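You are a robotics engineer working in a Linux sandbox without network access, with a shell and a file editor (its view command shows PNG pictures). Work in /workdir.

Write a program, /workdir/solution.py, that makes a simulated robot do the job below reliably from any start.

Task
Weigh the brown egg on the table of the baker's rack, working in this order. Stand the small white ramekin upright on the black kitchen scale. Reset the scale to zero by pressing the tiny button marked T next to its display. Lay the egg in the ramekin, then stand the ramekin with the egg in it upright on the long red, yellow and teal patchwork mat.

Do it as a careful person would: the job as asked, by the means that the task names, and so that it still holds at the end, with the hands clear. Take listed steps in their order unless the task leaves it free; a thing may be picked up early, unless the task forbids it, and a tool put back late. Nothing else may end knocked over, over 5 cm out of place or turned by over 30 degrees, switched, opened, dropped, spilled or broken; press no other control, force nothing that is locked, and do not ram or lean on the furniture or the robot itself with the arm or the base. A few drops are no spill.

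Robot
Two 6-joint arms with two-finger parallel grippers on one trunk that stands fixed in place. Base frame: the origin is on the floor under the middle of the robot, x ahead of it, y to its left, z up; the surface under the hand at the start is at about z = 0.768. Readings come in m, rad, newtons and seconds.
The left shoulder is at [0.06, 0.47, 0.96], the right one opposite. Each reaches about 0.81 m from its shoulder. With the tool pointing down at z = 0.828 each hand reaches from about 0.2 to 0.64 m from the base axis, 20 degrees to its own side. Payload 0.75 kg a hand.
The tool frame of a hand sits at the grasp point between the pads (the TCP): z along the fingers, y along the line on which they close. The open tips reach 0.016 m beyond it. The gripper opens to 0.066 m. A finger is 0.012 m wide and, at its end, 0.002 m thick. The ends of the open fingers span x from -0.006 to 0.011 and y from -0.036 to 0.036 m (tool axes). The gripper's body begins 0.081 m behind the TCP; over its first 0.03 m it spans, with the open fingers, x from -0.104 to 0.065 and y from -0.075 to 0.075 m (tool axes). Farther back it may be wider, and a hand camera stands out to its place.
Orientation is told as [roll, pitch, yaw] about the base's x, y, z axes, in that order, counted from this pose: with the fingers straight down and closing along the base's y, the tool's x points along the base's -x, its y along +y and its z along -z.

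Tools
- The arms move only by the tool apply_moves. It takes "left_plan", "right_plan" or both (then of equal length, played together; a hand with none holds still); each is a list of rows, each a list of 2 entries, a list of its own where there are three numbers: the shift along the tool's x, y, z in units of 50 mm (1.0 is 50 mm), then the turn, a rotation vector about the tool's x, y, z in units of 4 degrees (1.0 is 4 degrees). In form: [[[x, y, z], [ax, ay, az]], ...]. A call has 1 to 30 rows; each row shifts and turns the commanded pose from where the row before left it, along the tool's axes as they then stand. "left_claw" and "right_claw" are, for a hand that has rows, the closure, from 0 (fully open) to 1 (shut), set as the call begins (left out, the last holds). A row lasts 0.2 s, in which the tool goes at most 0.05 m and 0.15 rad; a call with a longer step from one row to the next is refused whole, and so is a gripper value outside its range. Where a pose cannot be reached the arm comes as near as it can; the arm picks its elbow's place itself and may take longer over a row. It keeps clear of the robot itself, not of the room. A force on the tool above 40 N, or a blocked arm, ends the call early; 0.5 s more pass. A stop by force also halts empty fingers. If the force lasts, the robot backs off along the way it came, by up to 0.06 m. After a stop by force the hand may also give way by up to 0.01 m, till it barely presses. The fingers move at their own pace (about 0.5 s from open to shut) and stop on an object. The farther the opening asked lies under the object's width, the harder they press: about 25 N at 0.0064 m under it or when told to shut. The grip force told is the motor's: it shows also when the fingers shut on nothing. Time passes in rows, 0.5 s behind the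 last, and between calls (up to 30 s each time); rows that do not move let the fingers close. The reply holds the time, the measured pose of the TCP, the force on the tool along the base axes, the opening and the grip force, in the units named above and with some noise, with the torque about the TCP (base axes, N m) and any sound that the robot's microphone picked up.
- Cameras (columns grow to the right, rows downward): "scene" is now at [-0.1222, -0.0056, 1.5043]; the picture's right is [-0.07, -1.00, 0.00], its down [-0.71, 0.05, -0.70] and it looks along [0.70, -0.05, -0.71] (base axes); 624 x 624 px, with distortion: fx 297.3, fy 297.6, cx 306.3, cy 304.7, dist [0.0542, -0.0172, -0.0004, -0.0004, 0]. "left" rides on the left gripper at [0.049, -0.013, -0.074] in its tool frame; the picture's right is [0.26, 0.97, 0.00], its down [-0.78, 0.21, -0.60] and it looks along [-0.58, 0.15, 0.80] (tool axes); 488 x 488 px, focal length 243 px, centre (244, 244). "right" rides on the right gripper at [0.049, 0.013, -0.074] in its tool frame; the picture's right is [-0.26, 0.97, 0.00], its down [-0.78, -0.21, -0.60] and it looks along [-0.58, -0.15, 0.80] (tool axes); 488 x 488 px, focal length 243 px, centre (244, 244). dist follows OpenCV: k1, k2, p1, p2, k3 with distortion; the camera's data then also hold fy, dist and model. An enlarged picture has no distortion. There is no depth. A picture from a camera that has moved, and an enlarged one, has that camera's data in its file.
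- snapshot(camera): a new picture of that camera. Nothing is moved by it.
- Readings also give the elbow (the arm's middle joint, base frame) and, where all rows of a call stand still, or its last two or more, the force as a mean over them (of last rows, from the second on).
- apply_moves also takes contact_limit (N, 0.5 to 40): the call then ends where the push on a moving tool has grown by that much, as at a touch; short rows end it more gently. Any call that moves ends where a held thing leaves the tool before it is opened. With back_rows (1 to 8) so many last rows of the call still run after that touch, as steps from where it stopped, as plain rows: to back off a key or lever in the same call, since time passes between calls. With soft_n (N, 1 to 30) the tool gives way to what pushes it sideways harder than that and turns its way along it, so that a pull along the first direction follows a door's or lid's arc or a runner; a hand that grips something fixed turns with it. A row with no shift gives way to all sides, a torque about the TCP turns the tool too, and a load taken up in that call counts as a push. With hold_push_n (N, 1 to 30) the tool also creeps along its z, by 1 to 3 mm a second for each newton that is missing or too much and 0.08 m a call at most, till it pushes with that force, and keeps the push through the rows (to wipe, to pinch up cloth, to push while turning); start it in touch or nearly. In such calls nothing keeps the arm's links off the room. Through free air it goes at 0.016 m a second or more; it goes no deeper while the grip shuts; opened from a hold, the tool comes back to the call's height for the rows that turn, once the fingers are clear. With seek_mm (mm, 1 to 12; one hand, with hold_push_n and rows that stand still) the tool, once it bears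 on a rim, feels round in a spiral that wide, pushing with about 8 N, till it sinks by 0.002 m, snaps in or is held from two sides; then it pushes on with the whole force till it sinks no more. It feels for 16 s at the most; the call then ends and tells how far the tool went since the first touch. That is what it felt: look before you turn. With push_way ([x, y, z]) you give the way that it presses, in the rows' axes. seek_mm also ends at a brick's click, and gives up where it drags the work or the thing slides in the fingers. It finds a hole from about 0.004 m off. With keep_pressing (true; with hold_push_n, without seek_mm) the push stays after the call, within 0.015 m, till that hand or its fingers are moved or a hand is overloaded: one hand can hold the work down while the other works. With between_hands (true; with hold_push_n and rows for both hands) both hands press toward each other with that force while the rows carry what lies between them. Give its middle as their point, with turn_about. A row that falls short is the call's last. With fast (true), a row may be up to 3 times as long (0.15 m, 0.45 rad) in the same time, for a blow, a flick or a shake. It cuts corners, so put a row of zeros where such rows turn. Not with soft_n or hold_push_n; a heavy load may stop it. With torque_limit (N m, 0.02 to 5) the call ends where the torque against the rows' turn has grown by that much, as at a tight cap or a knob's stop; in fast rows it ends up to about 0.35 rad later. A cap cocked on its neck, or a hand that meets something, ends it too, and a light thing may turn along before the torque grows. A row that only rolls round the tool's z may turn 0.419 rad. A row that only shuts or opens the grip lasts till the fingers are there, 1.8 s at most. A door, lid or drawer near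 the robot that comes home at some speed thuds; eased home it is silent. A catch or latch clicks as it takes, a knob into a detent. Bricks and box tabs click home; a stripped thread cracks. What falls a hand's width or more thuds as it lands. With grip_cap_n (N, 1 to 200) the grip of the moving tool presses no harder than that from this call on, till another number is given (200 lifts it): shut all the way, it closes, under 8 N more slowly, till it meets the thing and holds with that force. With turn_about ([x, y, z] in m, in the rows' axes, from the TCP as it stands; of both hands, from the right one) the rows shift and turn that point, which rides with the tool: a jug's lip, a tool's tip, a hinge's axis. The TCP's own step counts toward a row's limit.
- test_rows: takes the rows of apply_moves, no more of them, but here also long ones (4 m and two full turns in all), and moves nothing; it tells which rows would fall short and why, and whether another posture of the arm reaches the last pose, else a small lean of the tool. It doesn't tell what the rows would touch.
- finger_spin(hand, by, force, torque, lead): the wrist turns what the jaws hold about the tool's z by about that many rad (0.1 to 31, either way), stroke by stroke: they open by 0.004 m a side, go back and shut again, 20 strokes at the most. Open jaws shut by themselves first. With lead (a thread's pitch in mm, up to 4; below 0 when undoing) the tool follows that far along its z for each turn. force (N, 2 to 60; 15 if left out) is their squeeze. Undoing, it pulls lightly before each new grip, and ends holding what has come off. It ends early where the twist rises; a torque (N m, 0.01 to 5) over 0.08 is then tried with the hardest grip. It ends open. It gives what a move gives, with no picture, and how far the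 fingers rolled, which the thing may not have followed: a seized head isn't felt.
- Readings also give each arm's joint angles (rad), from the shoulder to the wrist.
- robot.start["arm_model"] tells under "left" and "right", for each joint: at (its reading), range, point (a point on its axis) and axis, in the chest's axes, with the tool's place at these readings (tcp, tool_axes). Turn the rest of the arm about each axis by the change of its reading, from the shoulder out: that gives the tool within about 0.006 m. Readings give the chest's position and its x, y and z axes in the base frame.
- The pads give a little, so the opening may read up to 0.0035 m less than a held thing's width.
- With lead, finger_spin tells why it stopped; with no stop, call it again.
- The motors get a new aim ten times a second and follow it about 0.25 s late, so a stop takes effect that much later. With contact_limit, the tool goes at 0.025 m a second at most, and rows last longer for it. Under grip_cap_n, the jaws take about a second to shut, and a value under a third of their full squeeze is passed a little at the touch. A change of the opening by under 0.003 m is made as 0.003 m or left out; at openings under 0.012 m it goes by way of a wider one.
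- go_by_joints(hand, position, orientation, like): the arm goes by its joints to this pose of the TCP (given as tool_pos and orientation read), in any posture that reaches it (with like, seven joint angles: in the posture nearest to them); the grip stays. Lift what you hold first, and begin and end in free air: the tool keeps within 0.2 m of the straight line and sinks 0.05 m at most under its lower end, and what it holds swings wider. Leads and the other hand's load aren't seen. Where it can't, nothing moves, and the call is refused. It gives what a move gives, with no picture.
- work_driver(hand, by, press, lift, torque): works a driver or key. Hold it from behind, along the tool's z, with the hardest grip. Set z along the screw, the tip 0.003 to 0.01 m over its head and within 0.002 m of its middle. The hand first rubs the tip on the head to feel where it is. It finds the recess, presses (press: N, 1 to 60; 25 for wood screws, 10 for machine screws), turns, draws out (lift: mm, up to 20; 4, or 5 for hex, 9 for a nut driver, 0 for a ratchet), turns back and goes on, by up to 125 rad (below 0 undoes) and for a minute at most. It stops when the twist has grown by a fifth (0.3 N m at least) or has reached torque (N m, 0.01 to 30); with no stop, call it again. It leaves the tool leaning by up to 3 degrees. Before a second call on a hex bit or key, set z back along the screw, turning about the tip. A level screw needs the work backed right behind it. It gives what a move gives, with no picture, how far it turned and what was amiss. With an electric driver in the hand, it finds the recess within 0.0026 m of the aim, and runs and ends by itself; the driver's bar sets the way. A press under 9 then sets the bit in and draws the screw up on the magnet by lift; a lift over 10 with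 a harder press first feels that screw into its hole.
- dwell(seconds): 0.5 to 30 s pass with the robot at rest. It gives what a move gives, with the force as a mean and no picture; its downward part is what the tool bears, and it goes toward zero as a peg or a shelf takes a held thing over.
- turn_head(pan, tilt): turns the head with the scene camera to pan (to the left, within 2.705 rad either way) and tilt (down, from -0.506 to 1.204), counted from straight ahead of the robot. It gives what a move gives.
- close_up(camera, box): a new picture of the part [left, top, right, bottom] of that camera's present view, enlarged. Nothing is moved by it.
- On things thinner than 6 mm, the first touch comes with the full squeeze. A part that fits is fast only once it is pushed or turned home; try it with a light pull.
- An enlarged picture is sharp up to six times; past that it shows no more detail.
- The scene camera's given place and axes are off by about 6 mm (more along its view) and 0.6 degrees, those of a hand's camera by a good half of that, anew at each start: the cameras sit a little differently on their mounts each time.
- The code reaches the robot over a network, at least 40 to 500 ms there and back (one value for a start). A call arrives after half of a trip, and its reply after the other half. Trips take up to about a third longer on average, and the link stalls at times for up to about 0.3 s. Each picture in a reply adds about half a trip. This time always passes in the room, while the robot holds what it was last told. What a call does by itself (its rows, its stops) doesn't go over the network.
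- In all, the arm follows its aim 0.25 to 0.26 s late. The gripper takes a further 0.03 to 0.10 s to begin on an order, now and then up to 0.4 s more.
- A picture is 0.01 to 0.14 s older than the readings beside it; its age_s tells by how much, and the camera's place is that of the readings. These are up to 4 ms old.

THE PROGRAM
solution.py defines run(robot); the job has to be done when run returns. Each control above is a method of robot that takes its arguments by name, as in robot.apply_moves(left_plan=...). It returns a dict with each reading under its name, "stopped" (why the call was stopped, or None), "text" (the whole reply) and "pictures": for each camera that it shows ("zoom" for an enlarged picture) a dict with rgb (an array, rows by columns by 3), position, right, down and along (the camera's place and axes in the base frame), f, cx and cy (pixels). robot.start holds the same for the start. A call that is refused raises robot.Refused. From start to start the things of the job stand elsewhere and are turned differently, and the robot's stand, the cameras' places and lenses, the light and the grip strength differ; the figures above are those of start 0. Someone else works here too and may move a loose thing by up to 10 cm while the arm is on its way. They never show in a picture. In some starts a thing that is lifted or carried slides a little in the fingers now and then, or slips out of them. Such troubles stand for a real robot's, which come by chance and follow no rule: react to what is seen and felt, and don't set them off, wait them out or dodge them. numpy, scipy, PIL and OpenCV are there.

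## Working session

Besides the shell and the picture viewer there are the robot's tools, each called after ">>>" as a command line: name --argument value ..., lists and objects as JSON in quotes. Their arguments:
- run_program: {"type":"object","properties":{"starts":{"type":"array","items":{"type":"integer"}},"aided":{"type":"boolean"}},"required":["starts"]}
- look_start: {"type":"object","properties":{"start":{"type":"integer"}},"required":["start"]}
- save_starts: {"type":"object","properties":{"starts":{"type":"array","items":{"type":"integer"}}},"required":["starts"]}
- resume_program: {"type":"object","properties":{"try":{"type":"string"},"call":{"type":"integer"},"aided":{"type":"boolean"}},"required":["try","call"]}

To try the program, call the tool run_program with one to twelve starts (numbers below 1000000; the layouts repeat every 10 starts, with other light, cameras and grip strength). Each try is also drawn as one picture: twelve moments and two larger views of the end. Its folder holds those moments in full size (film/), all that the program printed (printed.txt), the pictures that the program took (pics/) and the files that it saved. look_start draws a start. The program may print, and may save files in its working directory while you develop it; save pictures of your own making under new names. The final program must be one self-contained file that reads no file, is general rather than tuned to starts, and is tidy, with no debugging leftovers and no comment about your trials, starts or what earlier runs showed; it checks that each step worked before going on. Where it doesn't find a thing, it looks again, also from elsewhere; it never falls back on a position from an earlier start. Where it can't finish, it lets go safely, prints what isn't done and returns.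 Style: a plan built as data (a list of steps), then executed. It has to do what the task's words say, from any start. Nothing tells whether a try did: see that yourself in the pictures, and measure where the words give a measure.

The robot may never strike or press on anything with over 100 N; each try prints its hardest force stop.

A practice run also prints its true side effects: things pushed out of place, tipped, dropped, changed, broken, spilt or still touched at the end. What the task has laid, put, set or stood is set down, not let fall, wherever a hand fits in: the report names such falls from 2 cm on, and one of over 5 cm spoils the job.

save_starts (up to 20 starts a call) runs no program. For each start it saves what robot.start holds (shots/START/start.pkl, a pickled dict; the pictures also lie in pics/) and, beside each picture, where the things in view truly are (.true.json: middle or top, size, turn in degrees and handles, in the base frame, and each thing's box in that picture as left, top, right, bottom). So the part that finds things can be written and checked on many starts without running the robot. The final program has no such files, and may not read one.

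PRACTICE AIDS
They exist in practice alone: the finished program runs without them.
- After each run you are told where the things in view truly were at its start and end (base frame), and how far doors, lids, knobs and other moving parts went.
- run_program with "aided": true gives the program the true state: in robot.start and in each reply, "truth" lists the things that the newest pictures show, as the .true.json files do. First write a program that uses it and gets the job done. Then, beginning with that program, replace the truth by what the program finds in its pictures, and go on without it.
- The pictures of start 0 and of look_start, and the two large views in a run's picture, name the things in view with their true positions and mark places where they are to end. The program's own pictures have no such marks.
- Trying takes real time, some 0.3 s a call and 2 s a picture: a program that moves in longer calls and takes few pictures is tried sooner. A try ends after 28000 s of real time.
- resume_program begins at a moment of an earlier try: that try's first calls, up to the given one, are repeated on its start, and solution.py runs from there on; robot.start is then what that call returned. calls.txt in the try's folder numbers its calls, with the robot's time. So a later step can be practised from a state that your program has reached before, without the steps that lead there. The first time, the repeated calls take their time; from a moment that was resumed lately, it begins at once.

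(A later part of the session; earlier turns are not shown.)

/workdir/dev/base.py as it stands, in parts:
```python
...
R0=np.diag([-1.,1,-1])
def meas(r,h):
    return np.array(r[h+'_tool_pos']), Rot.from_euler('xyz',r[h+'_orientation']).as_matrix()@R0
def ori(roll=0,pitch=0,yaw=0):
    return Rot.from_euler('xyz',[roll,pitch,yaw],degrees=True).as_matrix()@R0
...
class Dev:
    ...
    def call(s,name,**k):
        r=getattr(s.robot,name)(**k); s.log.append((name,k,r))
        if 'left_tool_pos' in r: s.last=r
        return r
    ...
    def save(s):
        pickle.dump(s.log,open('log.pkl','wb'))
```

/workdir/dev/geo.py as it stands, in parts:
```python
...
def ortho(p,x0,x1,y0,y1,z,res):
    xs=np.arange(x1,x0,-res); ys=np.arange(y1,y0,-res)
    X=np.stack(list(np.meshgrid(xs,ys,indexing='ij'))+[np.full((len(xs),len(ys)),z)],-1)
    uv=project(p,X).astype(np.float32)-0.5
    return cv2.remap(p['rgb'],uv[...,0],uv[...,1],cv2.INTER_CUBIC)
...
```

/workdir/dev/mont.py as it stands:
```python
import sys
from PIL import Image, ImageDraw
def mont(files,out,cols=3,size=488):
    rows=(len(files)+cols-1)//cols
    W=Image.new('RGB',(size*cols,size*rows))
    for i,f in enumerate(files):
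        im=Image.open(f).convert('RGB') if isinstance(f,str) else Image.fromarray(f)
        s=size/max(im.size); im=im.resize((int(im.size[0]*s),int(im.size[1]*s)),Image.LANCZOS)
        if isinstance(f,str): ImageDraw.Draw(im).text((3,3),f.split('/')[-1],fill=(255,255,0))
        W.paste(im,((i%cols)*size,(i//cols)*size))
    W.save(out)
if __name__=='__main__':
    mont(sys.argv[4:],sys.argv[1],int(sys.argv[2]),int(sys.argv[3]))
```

View /workdir/m0.png

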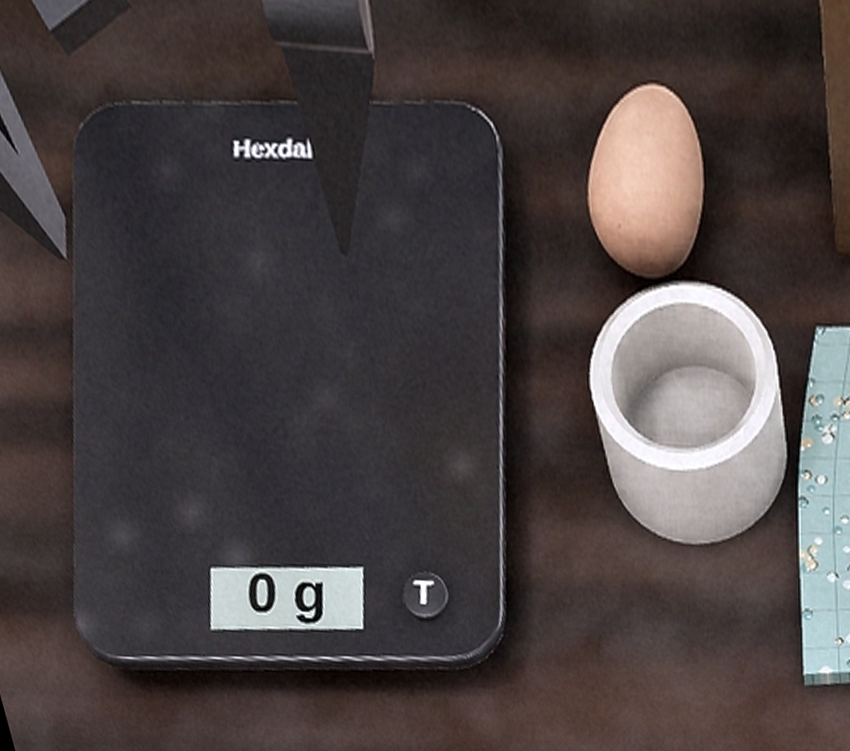

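```bash
cd /workdir; cat > t.py <<'E'
import sys; sys.path.insert(0,'dev')
from geo import *
from PIL import Image, ImageDraw
ims=[]
for s,off in((0,(0,0)),(5,(-0.1,-0.1))):
    p=pickle.load(open(f'shots/{s}/start.pkl','rb'))['pictures']['scene']
    for z in (1.12,0.77):
        im=ortho(p,0.25+off[0],1.05+off[0],-0.6+off[1],0.7+off[1],z,0.0016)
        im=Image.fromarray(im); d=ImageDraw.Draw(im)
        for x in np.arange(0.3,1.05,0.1): v=(1.05-x)/0.0016; d.line([0,v,15,v],fill='yellow'); d.text((16,v-5),'%.1f'%x,fill='yellow')
        for y in np.arange(-0.5,0.7,0.1): u=(0.7-y)/0.0016; d.line([u,0,u,15],fill='yellow'); d.text((u-5,16),'%.1f'%y,fill='yellow')
        ims.append(np.array(im))
Image.fromarray(np.vstack([np.hstack(ims[:2]),np.hstack(ims[2:])])).save('m0.png')
E
python3 t.py
```

```text
(no output)
```

View /workdir/m0.png

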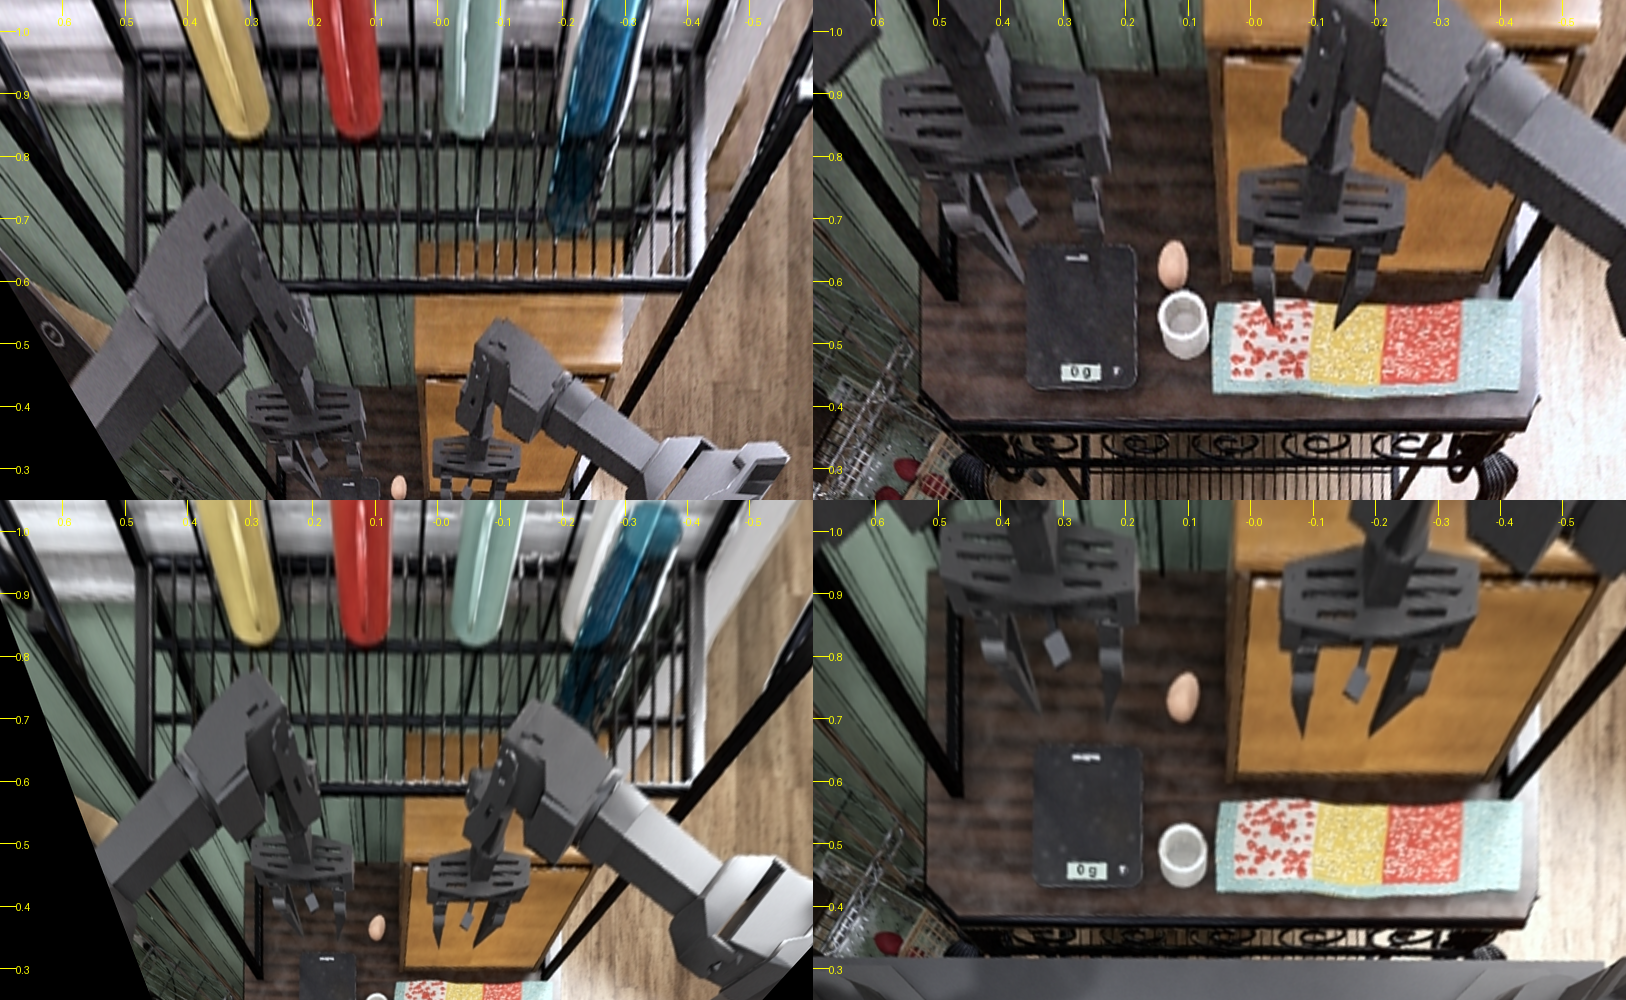

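```bash
cd /workdir; cat > dev/kin.py <<'E'
class Kin:
    """Closed-form kinematics of a waist-shoulder-elbow arm with a three-axis wrist."""
    def __init__(s,start,h):
        m=start['arm_model'][h]; P=np.array(m['point'])+start['chest position']; q=m['at']
        s.S=P[1]; s.L1=np.linalg.norm(P[3]-P[1]); s.L2=np.linalg.norm(P[5]-P[3])
        s.L3=np.linalg.norm(np.array(m['tcp'])+start['chest position']-P[5])
    def fk(s,q):
        az,a1,a2,r,p,w=q
        Rz=Rot.from_euler('z',az).as_matrix()
        E=s.S+Rz@[s.L1*np.sin(a1),0,s.L1*np.cos(a1)]
        F=Rz@Rot.from_euler('y',a1+a2).as_matrix()
        R=F@Rot.from_euler('ZYZ',[r,p,w]).as_matrix()
        return E+F[:,2]*s.L2+R[:,2]*s.L3,R
    def ik(s,p,R):
        d=p-R[:,2]*s.L3-s.S; D=np.linalg.norm(d)
        a2=np.arccos(np.clip((D*D-s.L1**2-s.L2**2)/(2*s.L1*s.L2),-1,1))
        a1=np.arctan2(np.hypot(d[0],d[1]),d[2])-np.arctan2(s.L2*np.sin(a2),s.L1+s.L2*np.cos(a2))
        az=np.arctan2(d[1],d[0])
        F=Rot.from_euler('ZY',[az,a1+a2]).as_matrix()
        return np.r_[az,a1,a2,Rot.from_matrix(F.T@R).as_euler('ZYZ')]
def tilted(az,tilt,spin=0):
    return Rot.from_euler('ZY',[az,-tilt],degrees=True).as_matrix()@R0@Rot.from_euler('z',spin,degrees=True).as_matrix()
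E
cat dev/base.py dev/kin.py > solution.py; cat >> solution.py <<'E'
def run(robot):
    d=Dev(robot); K=Kin(robot.start,'left')
    T={t['name']:t for t in robot.start['truth']}
    ram=np.array(T['ramekin']['centre']); egg=np.array(T['hen egg']['centre']); pan=np.array(T['kitchen scale pan']['top']); but=np.array(T['kitchen scale tare button']['centre'])
    def az(p): return np.degrees(np.arctan2(p[1]-0.47,p[0]-0.06))
    def go(p,R,snap=False,**k):
        r=d.go('left',p,R,**k)
        qc=K.ik(np.array(p),R); qm=K.ik(*meas(r,'left'))
        print('     q',qm.round(3),'dq',((qm-qc)*1000).round(1),r['left_joint angles'],r['left_wrist_torque'])
        d.log[-1][2]['cmd']=(np.array(p),R)
        if snap: d.call('snapshot',camera='left')
    try:
        d.go('right',[0.26,-0.30,1.02],ori())
        go([0.27,0.30,1.0],ori())
        go([0.25,0.33,0.98],tilted(-20,-25),True)
        d.call('close_up',camera='left',box=[110,80,370,340])
        d.call('snapshot',camera='scene')
        p=robot.start['pictures']['scene']
        def zoom(X,w):
            c=(X-p['position'])@np.array([p['right'],p['down'],p['along']]).T
            u=p['cx']+p['f']*c[0]/c[2]; v=p['cy']+p['f']*c[1]/c[2]
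            d.call('close_up',camera='scene',box=[int(u-w),int(v-w),int(u+w),int(v+w)])
        zoom(pan+[0,-0.1,0],70)
        for cl in (0.35,0.6,1,0):
            go([0.25,0.33,0.98],tilted(-20,-25),True,claw=cl,tail=3)
        go([0.30,0.25,0.95],tilted(-30,0),True)
        go(but+[0,0,0.08],tilted(0,0),True)
        go(but+[0,0,0.05],tilted(-30,0),True)
        go(but+[0,0,0.05],tilted(-30,30),True)
        go(pan+[-0.03,0,0.08],tilted(-30,45),True)
        go(pan+[-0.03,0,0.06],tilted(-20,15),True)
        go(ram+[-0.03,0.03,0.10],tilted(az(ram),15),True)
        c=ram+[0,0,0.065]; R=tilted(az(ram),15)
        go(c,R,True)
        u=np.array([np.cos(np.radians(az(ram))),np.sin(np.radians(az(ram))),0]); v=np.cross([0,0,1],u); w=np.array([0,0,1.])
        for ax,st in ((w,0.005),(u,0.002),(v,0.002)):
            for k in (1,2,3,4,5,6,4,2,1,0):
                go(c+ax*k*st,R,k in(6,0))
        go(ram+[-0.03,0.03,0.10],tilted(az(ram),15))
        go(pan+[-0.05,-0.05,0.10],tilted(az(egg),50))
        R=tilted(az(egg),50)
        go(egg+[0,0,0.07]-R[:,2]*0.05,R,True)
        go(egg+[0,0,0.05]-R[:,2]*0.02,R,True)
        zoom(pan+[0,-0.1,0],70)
    finally:
        d.save()
E
```

```text
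(no output)
```

>>> run_program --starts '[6,8]' --aided true

```text
start 6: the program ran to its end; ended at 65 s after 74 calls; force stops 0; side effects: none; picture: runs/003_start6/film.png
truly, at the start (base frame, m): ramekin middle [0.38, 0.01, 0.787], turned 90.0 degrees; kitchen scale pan top [0.488, 0.16, 0.788], turned -90.0 degrees; kitchen scale tare button middle [0.384, 0.105, 0.789], slid to -0.0 (shut 0.0, open 0.002); hen egg middle [0.653, 0.009, 0.791], turned -153.0 degrees; quilted table mat middle [0.431, -0.283, 0.773], its own corners [[0.502, -0.524, 0.773], [0.501, -0.048, 0.773], [0.363, -0.042, 0.773], [0.364, -0.519, 0.773]], 100% lying open; bread box door middle [0.564, -0.265, 0.882], turned to -0.0 degrees (shut 0.0, open 92.0); kitchen scale middle [0.47, 0.16, 0.779], turned -90.0 degrees; blue canning jar middle [0.615, -0.3, 1.181], turned 90.0 degrees; bread box middle [0.689, -0.265, 0.884], turned -90.0 degrees; mug middle [0.752, -0.145, 1.172], turned 165.0 degrees; mug middle [0.754, -0.311, 1.172], turned 150.0 degrees
truly, at the end (base frame, m): ramekin middle [0.38, 0.01, 0.787], turned 90.0 degrees; kitchen scale pan top [0.488, 0.16, 0.788], turned -90.0 degrees; kitchen scale tare button middle [0.384, 0.105, 0.789], slid to -0.0 (shut 0.0, open 0.002); hen egg middle [0.653, 0.009, 0.791], turned -153.0 degrees; quilted table mat middle [0.431, -0.283, 0.773], its own corners [[0.502, -0.524, 0.773], [0.501, -0.048, 0.773], [0.363, -0.042, 0.773], [0.364, -0.519, 0.773]], 100% lying open; kitchen scale middle [0.47, 0.16, 0.779], turned -90.0 degrees; bread box door middle [0.564, -0.265, 0.882], turned to -0.0 degrees (shut 0.0, open 92.0); bread box middle [0.689, -0.265, 0.884], turned -90.0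 degrees; mug middle [0.751, 0.02, 1.172], turned 180.0 degrees; mug middle [0.752, -0.145, 1.172], turned 165.0 degrees; blue canning jar middle [0.615, -0.3, 1.181], turned 90.0 degrees; mug middle [0.752, 0.185, 1.172], turned -165.0 degrees
truly, parts that move: kitchen scale tare button slides from 0 (shut) to 2 (open) mm: -0 at the start, -0 to -0 on the way, -0 at the end; bread box door turns from 0 (shut) to 92 (open) degrees: -0 at the start, -0 to -0 on the way, -0 at the end
 t 54.2 None []
     q [-0.94   0.889  1.095 -0.006  0.923  0.025] dq [-1.5 30.  -8.9  1.6  6.7 -3.3] [0.941, 0.693, 0.0, 1.292, 0.005, 0.923, -0.024] [0.22, 0.06, -0.02]
63 go left [0.3866 0.0146 0.852 ] err mm [  0.2   2.4 -14. ] deg [ 1.21  0.84 -0.  ] F [8.6, -10.2, -3.9] w 0.0658 0.1 t 55.3 None []
     q [-0.944  0.888  1.097 -0.006  0.921  0.022] dq [ 3.  29.  -7.5 -0.4  4.3  3.2] [0.944, 0.693, 0.0, 1.292, 0.005, 0.923, -0.023] [0.19, 0.14, -0.04]
64 go left [0.3833 0.0123 0.852 ] err mm [  0.    2.5 -13.8] deg [1.15 0.94 0.03] F [11.3, -14.9, -3.0] w 0.0658 0.0 t 56.1 None []
     q [-0.951  0.887  1.098 -0.006  0.92   0.014] dq [ 3.5 28.  -6.4 -3.   4.2  4.3] [0.951, 0.691, 0.0, 1.293, 0.005, 0.923, -0.012] [0.19, 0.24, 0.02]
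65 go left [0.3816 0.0111 0.852 ] err mm [  0.2   2.7 -13.6] deg [1.15 0.94 0.03] F [9.4, -11.8, -4.4] w 0.0658 0.0 t 57.0 None []
     q [-0.955  0.887  1.098 -0.005  0.921  0.01 ] dq [ 3.9 27.6 -6.3 -3.2  4.6  4.8] [0.956, 0.691, 0.0, 1.293, 0.003, 0.923, -0.009] [0.12, 0.22, 0.01]
66 go left [0.38  0.01  0.852] err mm [ -0.3   2.3 -13.6] deg [1.21 0.84 0.06] F [10.8, -13.5, -3.3] w 0.0658 0.1 t 57.9 None []
     q [-0.961  0.887  1.098 -0.     0.921  0.002] dq [ 2.  27.7 -6.5 -0.3  4.6  1.1] [0.96, 0.691, 0.0, 1.293, 0.002, 0.922, -0.003] [0.17, 0.17, 0.03]
68 go left [0.35  0.04  0.887] err mm [  1.5   0.  -12.9] deg [1.12 0.78 0.06] F [11.2, -15.8, -2.1] w 0.0658 0.0 t 59.2 None []
     q [-0.976  0.709  1.287  0.004  0.907 -0.016] dq [  2.7  33.  -13.8  -1.    4.6   2.2] [0.976, 0.513, 0.0, 1.484, -0.005, 0.909, 0.016] [0.21, 0.27, 0.01]
69 go left [0.438 0.11  0.888] err mm [-10.9 -10.1  -9.7] deg [ 4.1   4.17 -2.06] F [10.1, -12.7, -6.3] w 0.0658 0.1 t 61.1 None []
     q [-0.826  0.548  1.751  0.905  0.123 -0.987] dq [  -24.3    20.2   -58.  -1191.7    -1.6  1204.1] [0.827, 0.351, 0.0, 1.948, -0.916, 0.126, 0.998] [0.25, 0.01, 0.27]
70 go left [0.6228 0.0325 0.8931] err mm [-16.3 -15.1 -12.5] deg [ 3.02  3.05 -1.95] F [-20.7, 17.3, -0.1] w 0.0658 0.1 t 63.1 None []
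     q [-0.692  1.122  0.693  0.007  0.528  0.002] dq [-31.9  34.2 -61.3   7.4 101.7   0.8] [0.693, 0.927, 0.0, 0.888, -0.005, 0.531, -0.003] [-0.08, -0.21, 0.02]
72 go left [0.6409 0.0184 0.8539] err mm [-18.1 -14.3 -14.7] deg [ 3.1   3.14 -1.95] F [-26.1, 19.8, 1.9] w 0.0658 0.1 t 64.4 None []
     q [-0.692  1.3    0.483  0.006  0.563  0.003] dq [-31.6  37.9 -64.6   6.6 103.3   1.8] [0.693, 1.105, 0.0, 0.677, -0.003, 0.565, -0.005] [-0.12, -0.26, 0.0]

start 8: the program ran to its end; ended at 54 s after 74 calls; force stops 0; side effects: none; picture: runs/003_start8/film.png
truly, at the start (base frame, m): ramekin middle [0.461, 0.071, 0.787], turned 180.0 degrees; kitchen scale pan top [0.538, 0.21, 0.788], turned -90.0 degrees; kitchen scale tare button middle [0.434, 0.155, 0.789], slid to -0.0 (shut 0.0, open 0.002); hen egg middle [0.622, 0.076, 0.791], turned 8.0 degrees; quilted table mat middle [0.481, -0.232, 0.773], its own corners [[0.553, -0.474, 0.773], [0.551, 0.003, 0.773], [0.413, 0.008, 0.773], [0.414, -0.469, 0.773]], 100% lying open; kitchen scale middle [0.52, 0.21, 0.779], turned -90.0 degrees; bread box door middle [0.614, -0.215, 0.882], turned to -0.0 degrees (shut 0.0, open 92.0); blue canning jar middle [0.665, -0.25, 1.181], turned 90.0 degrees
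truly, at the end (base frame, m): ramekin middle [0.461, 0.071, 0.787], turned 180.0 degrees; kitchen scale pan top [0.538, 0.21, 0.788], turned -90.0 degrees; kitchen scale tare button middle [0.434, 0.155, 0.789], slid to -0.0 (shut 0.0, open 0.002); hen egg middle [0.622, 0.076, 0.791], turned 8.0 degrees; quilted table mat middle [0.481, -0.232, 0.773], its own corners [[0.553, -0.474, 0.773], [0.551, 0.003, 0.773], [0.413, 0.008, 0.773], [0.414, -0.469, 0.773]], 100% lying open; kitchen scale middle [0.52, 0.21, 0.779], turned -90.0 degrees; bread box door middle [0.614, -0.215, 0.882], turned to -0.0 degrees (shut 0.0, open 92.0); bread box middle [0.739, -0.215, 0.884], turned -90.0 degrees; mug middle [0.801, 0.07, 1.172], turned -180.0 degrees; mug middle [0.802, 0.235, 1.172], turned -165.0 degrees; mug middle [0.802, -0.095, 1.172], turned 165.0 degrees; blue canning jar middle [0.665, -0.25, 1.181], turned 90.0 degrees
truly, parts that move: kitchen scale tare button slides from 0 (shut) to 2 (open) mm: -0 at the start, -0 to -0 on the way, -0 at the end; bread box door turns from 0 (shut) to 92 (open) degrees: -0 at the start, -0 to -0 on the way, -0 at the end
6.1] w 0.066 0.0 t 45.3 None []
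     q [-0.762  0.906  1.069 -0.009  0.937  0.027] dq [-2.1 28.4 -1.8 -1.3  5.2 -0. ] [0.763, 0.71, 0.0, 1.264, 0.009, 0.937, -0.028] [-0.02, -0.17, 0.01]
63 go left [0.4666 0.0767 0.852 ] err mm [ -1.4   3.1 -15.4] deg [ 1.21  1.37 -0.09] F [13.3, -12.5, -3.9] w 0.066 0.1 t 46.1 None []
     q [-0.765  0.907  1.065 -0.008  0.939  0.024] dq [ 3.1 29.9 -5.5 -3.1  7.6  6. ] [0.764, 0.71, 0.0, 1.264, 0.009, 0.937, -0.026] [0.21, 0.26, -0.01]
64 go left [0.4638 0.0738 0.852 ] err mm [ -1.5   3.  -15.2] deg [ 1.09  1.33 -0.16] F [11.5, -9.9, -4.3] w 0.066 0.1 t 46.9 None []
     q [-0.772  0.906  1.068 -0.007  0.936  0.017] dq [ 3.3 28.5 -3.5 -5.   4.8  8.3] [0.771, 0.71, 0.0, 1.264, 0.007, 0.937, -0.017] [0.1, 0.22, 0.02]
65 go left [0.4624 0.0724 0.852 ] err mm [ -1.3   3.3 -15.1] deg [ 1.09  1.33 -0.16] F [11.4, -11.3, -4.4] w 0.066 0.0 t 47.6 None []
     q [-0.775  0.905  1.068 -0.006  0.936  0.013] dq [ 4.  28.1 -3.  -5.4  4.8  9.2] [0.775, 0.71, 0.0, 1.264, 0.007, 0.937, -0.014] [0.08, 0.22, 0.0]
66 go left [0.461 0.071 0.852] err mm [ -1.6   3.  -14.9] deg [ 1.13  1.29 -0.15] F [6.8, -6.7, -4.7] w 0.066 0.1 t 48.4 None []
     q [-0.78   0.905  1.068 -0.004  0.936  0.007] dq [ 2.9 27.8 -3.1 -3.9  5.2  7.2] [0.78, 0.709, 0.0, 1.264, 0.005, 0.937, -0.009] [0.16, 0.22, 0.02]
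68 go left [0.431 0.101 0.887] err mm [ -0.3   0.3 -15. ] deg [ 1.05  1.21 -0.15] F [14.0, -12.9, -3.3] w 0.066 0.1 t 49.4 None []
     q [-0.782  0.725  1.267 -0.003  0.915  0.005] dq [ 1.  34.1 -9.2 -3.5  2.9  5.2] [0.782, 0.529, 0.0, 1.463, 0.003, 0.916, -0.005] [0.26, 0.34, -0.03]
69 go left [0.488 0.16  0.888] err mm [ -5.1  -3.8 -13. ] deg [ 2.19  3.48 -1.03] F [11.8, -9.1, -6.8] w 0.066 0.0 t 51.4 None []
     q [-0.641  0.565  1.756  0.265  0.021 -0.276] dq [   -7.1    24.1   -31.  -2593.5   -40.5  2597.4] [0.642, 0.368, 0.0, 1.953, -0.314, 0.021, 0.325] [0.37, 0.29, 0.09]
70 go left [0.5906 0.098  0.8931] err mm [-9.8 -6.9 -3.1] deg [ 1.17  1.96 -1.11] F [-14.2, 9.8, 0.9] w 0.066 0.0 t 53.0 None []
     q [-0.628  0.85   1.198 -0.017  0.261  0.015] dq [-16.1  -0.8  -9.1 -18.2  49.6  17.2] [0.628, 0.653, 0.0, 1.395, 0.019, 0.262, -0.017] [-0.26, -0.21, 0.02]
72 go left [0.6095 0.0848 0.8539] err mm [-10.4  -4.6  -6.1] deg [ 1.56  2.45 -1.01] F [-14.7, 9.9, 4.7] w 0.066 0.0 t 54.1 None []
     q [-0.625  0.99   1.081 -0.019  0.248  0.02 ] dq [-13.1   0.3  -6.4 -21.2  56.8  21.6] [0.625, 0.794, 0.0, 1.278, 0.016, 0.248, -0.017] [0.29, 0.29, -0.03]
```

```bash
cd /workdir; python3 - <<'E'
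import re
L=open('runs/003_start6/printed.txt').read().split('\n')
for a,b in zip(L,L[1:]):
    if 'go left' in a:
        print(a.split()[0], re.search(r'left (\[.*?\]) err mm (\[.*?\])',a).group(1,2), re.search(r'F (\[.*?\])',a).group(1), re.search(r'q (\[.*?\]) dq (\[.*?\])',b).group(2))
E
ls runs/003_start6/pics/*.png | tr '\n' ' '
```

```text
2 ('[0.27 0.3  1.  ]', '[ 1.4 -2.2 -1.8]') [9.7, -10.2, 3.3] [-2.1 14.9 -7.7 -1.3  0.8 -1.8]
3 ('[0.25 0.33 0.98]', '[-1.4  0.2  1.4]') [-10.9, 5.4, -4.4] [  0.9 -16.7   9.3  -3.9  -9.   -1. ]
8 ('[0.25 0.33 0.98]', '[-0.9  0.1  1.5]') [-5.4, 2.8, -2.0] [  2.6 -12.1   5.3  -5.   -4.7   3.2]
10 ('[0.25 0.33 0.98]', '[-1.  -0.1  1.7]') [-5.4, 1.3, -1.9] [  3.6 -12.7   5.2  -7.4  -4.5   2.1]
12 ('[0.25 0.33 0.98]', '[-0.8 -0.3  1.8]') [-5.8, 2.5, -1.5] [  3.8 -13.4   5.   -7.9  -5.8   2.1]
14 ('[0.25 0.33 0.98]', '[-0.7 -0.4  1.9]') [-1.4, 1.0, 0.6] [  4.5 -13.2   4.5  -8.8  -5.6   4.4]
16 ('[0.3  0.25 0.95]', '[-1.9  1.8  4.1]') [-3.0, 3.8, 1.0] [  3.8 -16.6   4.6  -6.4   6.6   2.6]
18 ('[0.384 0.105 0.869]', '[0.  2.  4.4]') [-11.7, 13.9, -0.6] [  2.7 -12.5   6.    0.2   3.6   5.6]
20 ('[0.384 0.105 0.839]', '[ 2.8 -2.6  8.5]') [2.7, -3.2, 5.2] [ -0.2 -11.  -11.4   2.6   6.4  -9.9]
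22 ('[0.384 0.105 0.839]', '[  1.1   1.3 -10. ]') [10.4, -11.9, -6.2] [  4.3  27.3 -14.6 -20.5  10.4  17.1]
24 ('[0.458 0.16  0.868]', '[-1.6 -1.4 -9.3]') [10.6, -10.6, -8.5] [ -5.9  22.   -5.7 -14.5   4.2  -6.1]
26 ('[0.458 0.16  0.848]', '[-1.8 -1.   3.8]') [-13.7, 10.3, 1.3] [ -1.8 -14.7  13.2  -5.9 -11.5   4.5]
28 ('[0.35  0.04  0.887]', '[ 0.7  3.4 -7.6]') [-4.1, 7.5, -5.7] [ 4.2 11.3  5.6  1.9 -1.  -0. ]
30 ('[0.38  0.01  0.852]', '[-1.9  1.2  3.8]') [-11.6, 16.2, -0.4] [ -2.4 -14.1  12.7   3.   -1.8  -3.2]
32 ('[0.38  0.01  0.857]', '[-1.6  0.8 -0.3]') [-10.6, 14.3, -2.0] [-2.5 -3.9  7.8  3.3 -2.1 -4.4]
33 ('[0.38  0.01  0.862]', '[-1.2  0.9 -3.4]') [-9.2, 12.0, -2.1] [-1.6  3.7  4.2  2.7 -1.1 -2.2]
34 ('[0.38  0.01  0.867]', '[-2.1  2.  -8.3]') [-7.2, 8.6, -4.5] [-1.9 10.6  7.5  3.  -2.3 -3.6]
35 ('[0.38  0.01  0.872]', '[ -2.1   2.5 -11.3]') [-4.8, 7.7, -5.7] [-1.4 15.9  7.8  2.8 -2.8 -2.9]
36 ('[0.38  0.01  0.877]', '[ -1.9   3.  -14.6]') [-3.9, 5.8, -5.9] [-0.6 23.   5.3  2.9 -0.6 -3.1]
37 ('[0.38  0.01  0.882]', '[ -2.    2.6 -16.1]') [-3.5, 4.6, -8.1] [-1.2 26.6  3.8  3.  -0.6 -3.8]
39 ('[0.38  0.01  0.872]', '[ 0.   0.  -5.5]') [8.8, -13.3, 0.5] [ -0.9  15.4 -10.8   3.    9.2  -3.5]
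40 ('[0.38  0.01  0.862]', '[ 0.5 -1.   1.2]') [6.0, -9.1, 3.2] [ -1.3   3.3 -10.6   3.5   9.1  -5.2]
41 ('[0.38  0.01  0.857]', '[ 0.9 -1.7  5.6]') [4.9, -5.8, 4.0] [ -1.3  -4.  -11.7   3.2  10.6  -4.2]
42 ('[0.38  0.01  0.852]', '[ 1.6 -2.5  8.3]') [1.0, -4.1, 6.4] [ -1.2  -8.4 -12.2   3.6   8.4  -5.3]
44 ('[0.3811 0.0084 0.852 ]', '[ 0.2 -0.3  4.8]') [-6.3, 9.4, 1.2] [-0.9 -9.8  2.1  3.1  0.5 -3.7]
45 ('[0.3823 0.0067 0.852 ]', '[-0.1  0.1  3.2]') [-13.3, 16.9, 0.7] [-1.  -6.7  1.4  3.5  2.1 -5. ]
46 ('[0.3834 0.0051 0.852 ]', '[-0.3  0.6  3.3]') [-11.5, 17.2, 0.2] [-0.8 -8.8  5.   3.4  0.6 -4.7]
47 ('[0.3846 0.0034 0.852 ]', '[-0.2  0.2  3.1]') [-12.6, 17.2, 0.1] [-1.1 -6.9  2.3  3.5  1.4 -5. ]
48 ('[0.3857 0.0018 0.852 ]', '[-0.3  0.7  2.7]') [-13.1, 17.9, -0.6] [-0.7 -7.   3.6  3.3  2.2 -4.5]
49 ('[3.869e-01 1.000e-04 8.520e-01]', '[-0.4  0.9  3.3]') [-13.1, 18.2, -0.1] [-0.6 -9.6  6.6  3.3 -0.2 -4.4]
51 ('[0.3846 0.0034 0.852 ]', '[ 1.1 -1.6  0.9]') [5.1, -8.5, 3.6] [ -0.9   5.7 -13.7   3.1   7.8  -3.6]
52 ('[0.3823 0.0067 0.852 ]', '[ 0.1  0.3 -7.4]') [9.3, -14.2, -0.7] [  0.   19.2 -11.7   1.5   8.3  -1.9]
53 ('[0.3811 0.0084 0.852 ]', '[ -0.    0.3 -11.2]') [11.1, -16.9, -1.0] [ -0.2  27.1 -13.5   1.6   7.2  -2.1]
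54 ('[0.38  0.01  0.852]', '[ -0.6   1.3 -14.6]') [13.2, -18.2, -4.2] [ -0.4  32.5 -12.2   2.9   7.5  -3.1]
56 ('[0.3816 0.0111 0.852 ]', '[ -1.5   1.1 -14.7]') [10.5, -16.3, -3.9] [-2.1 31.5 -9.9  3.3  6.2 -4. ]
57 ('[0.3833 0.0123 0.852 ]', '[ -2.    0.5 -14.4]') [12.0, -17.1, -3.6] [ -3.4  31.7 -11.3   3.8   7.5  -5.6]
58 ('[0.3849 0.0134 0.852 ]', '[ -1.1   1.3 -14.4]') [10.9, -16.4, -3.9] [ -1.3  31.2 -10.5   3.3   7.1  -3.1]
59 ('[0.3866 0.0146 0.852 ]', '[ -2.1   0.7 -14.4]') [10.6, -15.5, -3.2] [-3.4 30.9 -9.9  4.1  6.7 -5.7]
60 ('[0.3882 0.0157 0.852 ]', '[ -1.9   1.  -14. ]') [9.1, -15.2, -3.6] [-3.  29.9 -9.4  4.4  7.3 -6.4]
61 ('[0.3899 0.0169 0.852 ]', '[ -1.7   1.2 -14.2]') [10.5, -15.2, -3.8] [-1.5 30.  -8.9  1.6  6.7 -3.3]
63 ('[0.3866 0.0146 0.852 ]', '[  0.2   2.4 -14. ]') [8.6, -10.2, -3.9] [ 3.  29.  -7.5 -0.4  4.3  3.2]
64 ('[0.3833 0.0123 0.852 ]', '[  0.    2.5 -13.8]') [11.3, -14.9, -3.0] [ 3.5 28.  -6.4 -3.   4.2  4.3]
65 ('[0.3816 0.0111 0.852 ]', '[  0.2   2.7 -13.6]') [9.4, -11.8, -4.4] [ 3.9 27.6 -6.3 -3.2  4.6  4.8]
66 ('[0.38  0.01  0.852]', '[ -0.3   2.3 -13.6]') [10.8, -13.5, -3.3] [ 2.  27.7 -6.5 -0.3  4.6  1.1]
68 ('[0.35  0.04  0.887]', '[  1.5   0.  -12.9]') [11.2, -15.8, -2.1] [  2.7  33.  -13.8  -1.    4.6   2.2]
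69 ('[0.438 0.11  0.888]', '[-10.9 -10.1  -9.7]') [10.1, -12.7, -6.3] [  -24.3    20.2   -58.  -1191.7    -1.6  1204.1]
70 ('[0.6228 0.0325 0.8931]', '[-16.3 -15.1 -12.5]') [-20.7, 17.3, -0.1] [-31.9  34.2 -61.3   7.4 101.7   0.8]
72 ('[0.6409 0.0184 0.8539]', '[-18.1 -14.3 -14.7]') [-26.1, 19.8, 1.9] [-31.6  37.9 -64.6   6.6 103.3   1.8]
runs/003_start6/pics/000_left.png runs/003_start6/pics/000_right.png runs/003_start6/pics/000_scene.png runs/003_start6/pics/005_left.png runs/003_start6/pics/006_zoom.png runs/003_start6/pics/007_scene.png runs/003_start6/pics/008_zoom.png runs/003_start6/pics/010_left.png runs/003_start6/pics/012_left.png runs/003_start6/pics/015_left.png runs/003_start6/pics/017_left.png runs/003_start6/pics/019_left.png runs/003_start6/pics/022_left.png runs/003_start6/pics/024_left.png runs/003_start6/pics/026_left.png runs/003_start6/pics/029_left.png runs/003_start6/pics/031_left.png runs/003_start6/pics/033_left.png runs/003_start6/pics/036_left.png runs/003_start6/pics/044_left.png runs/003_start6/pics/049_left.png runs/003_start6/pics/057_left.png runs/003_start6/pics/063_left.png runs/003_start6/pics/071_left.png runs/003_start6/pics/077_left.png runs/003_start6/pics/082_left.png runs/003_start6/pics/084_left.png runs/003_start6/pics/085_zoom.png 
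```

```bash
cd /workdir; P=runs/003_start6/pics; python3 dev/mont.py m0.png 4 440 $P/{005_left,006_zoom,007_scene,008_zoom,010_left,012_left,022_left,026_left,036_left,082_left,084_left,085_zoom}.png
```

```text
(no output)
```

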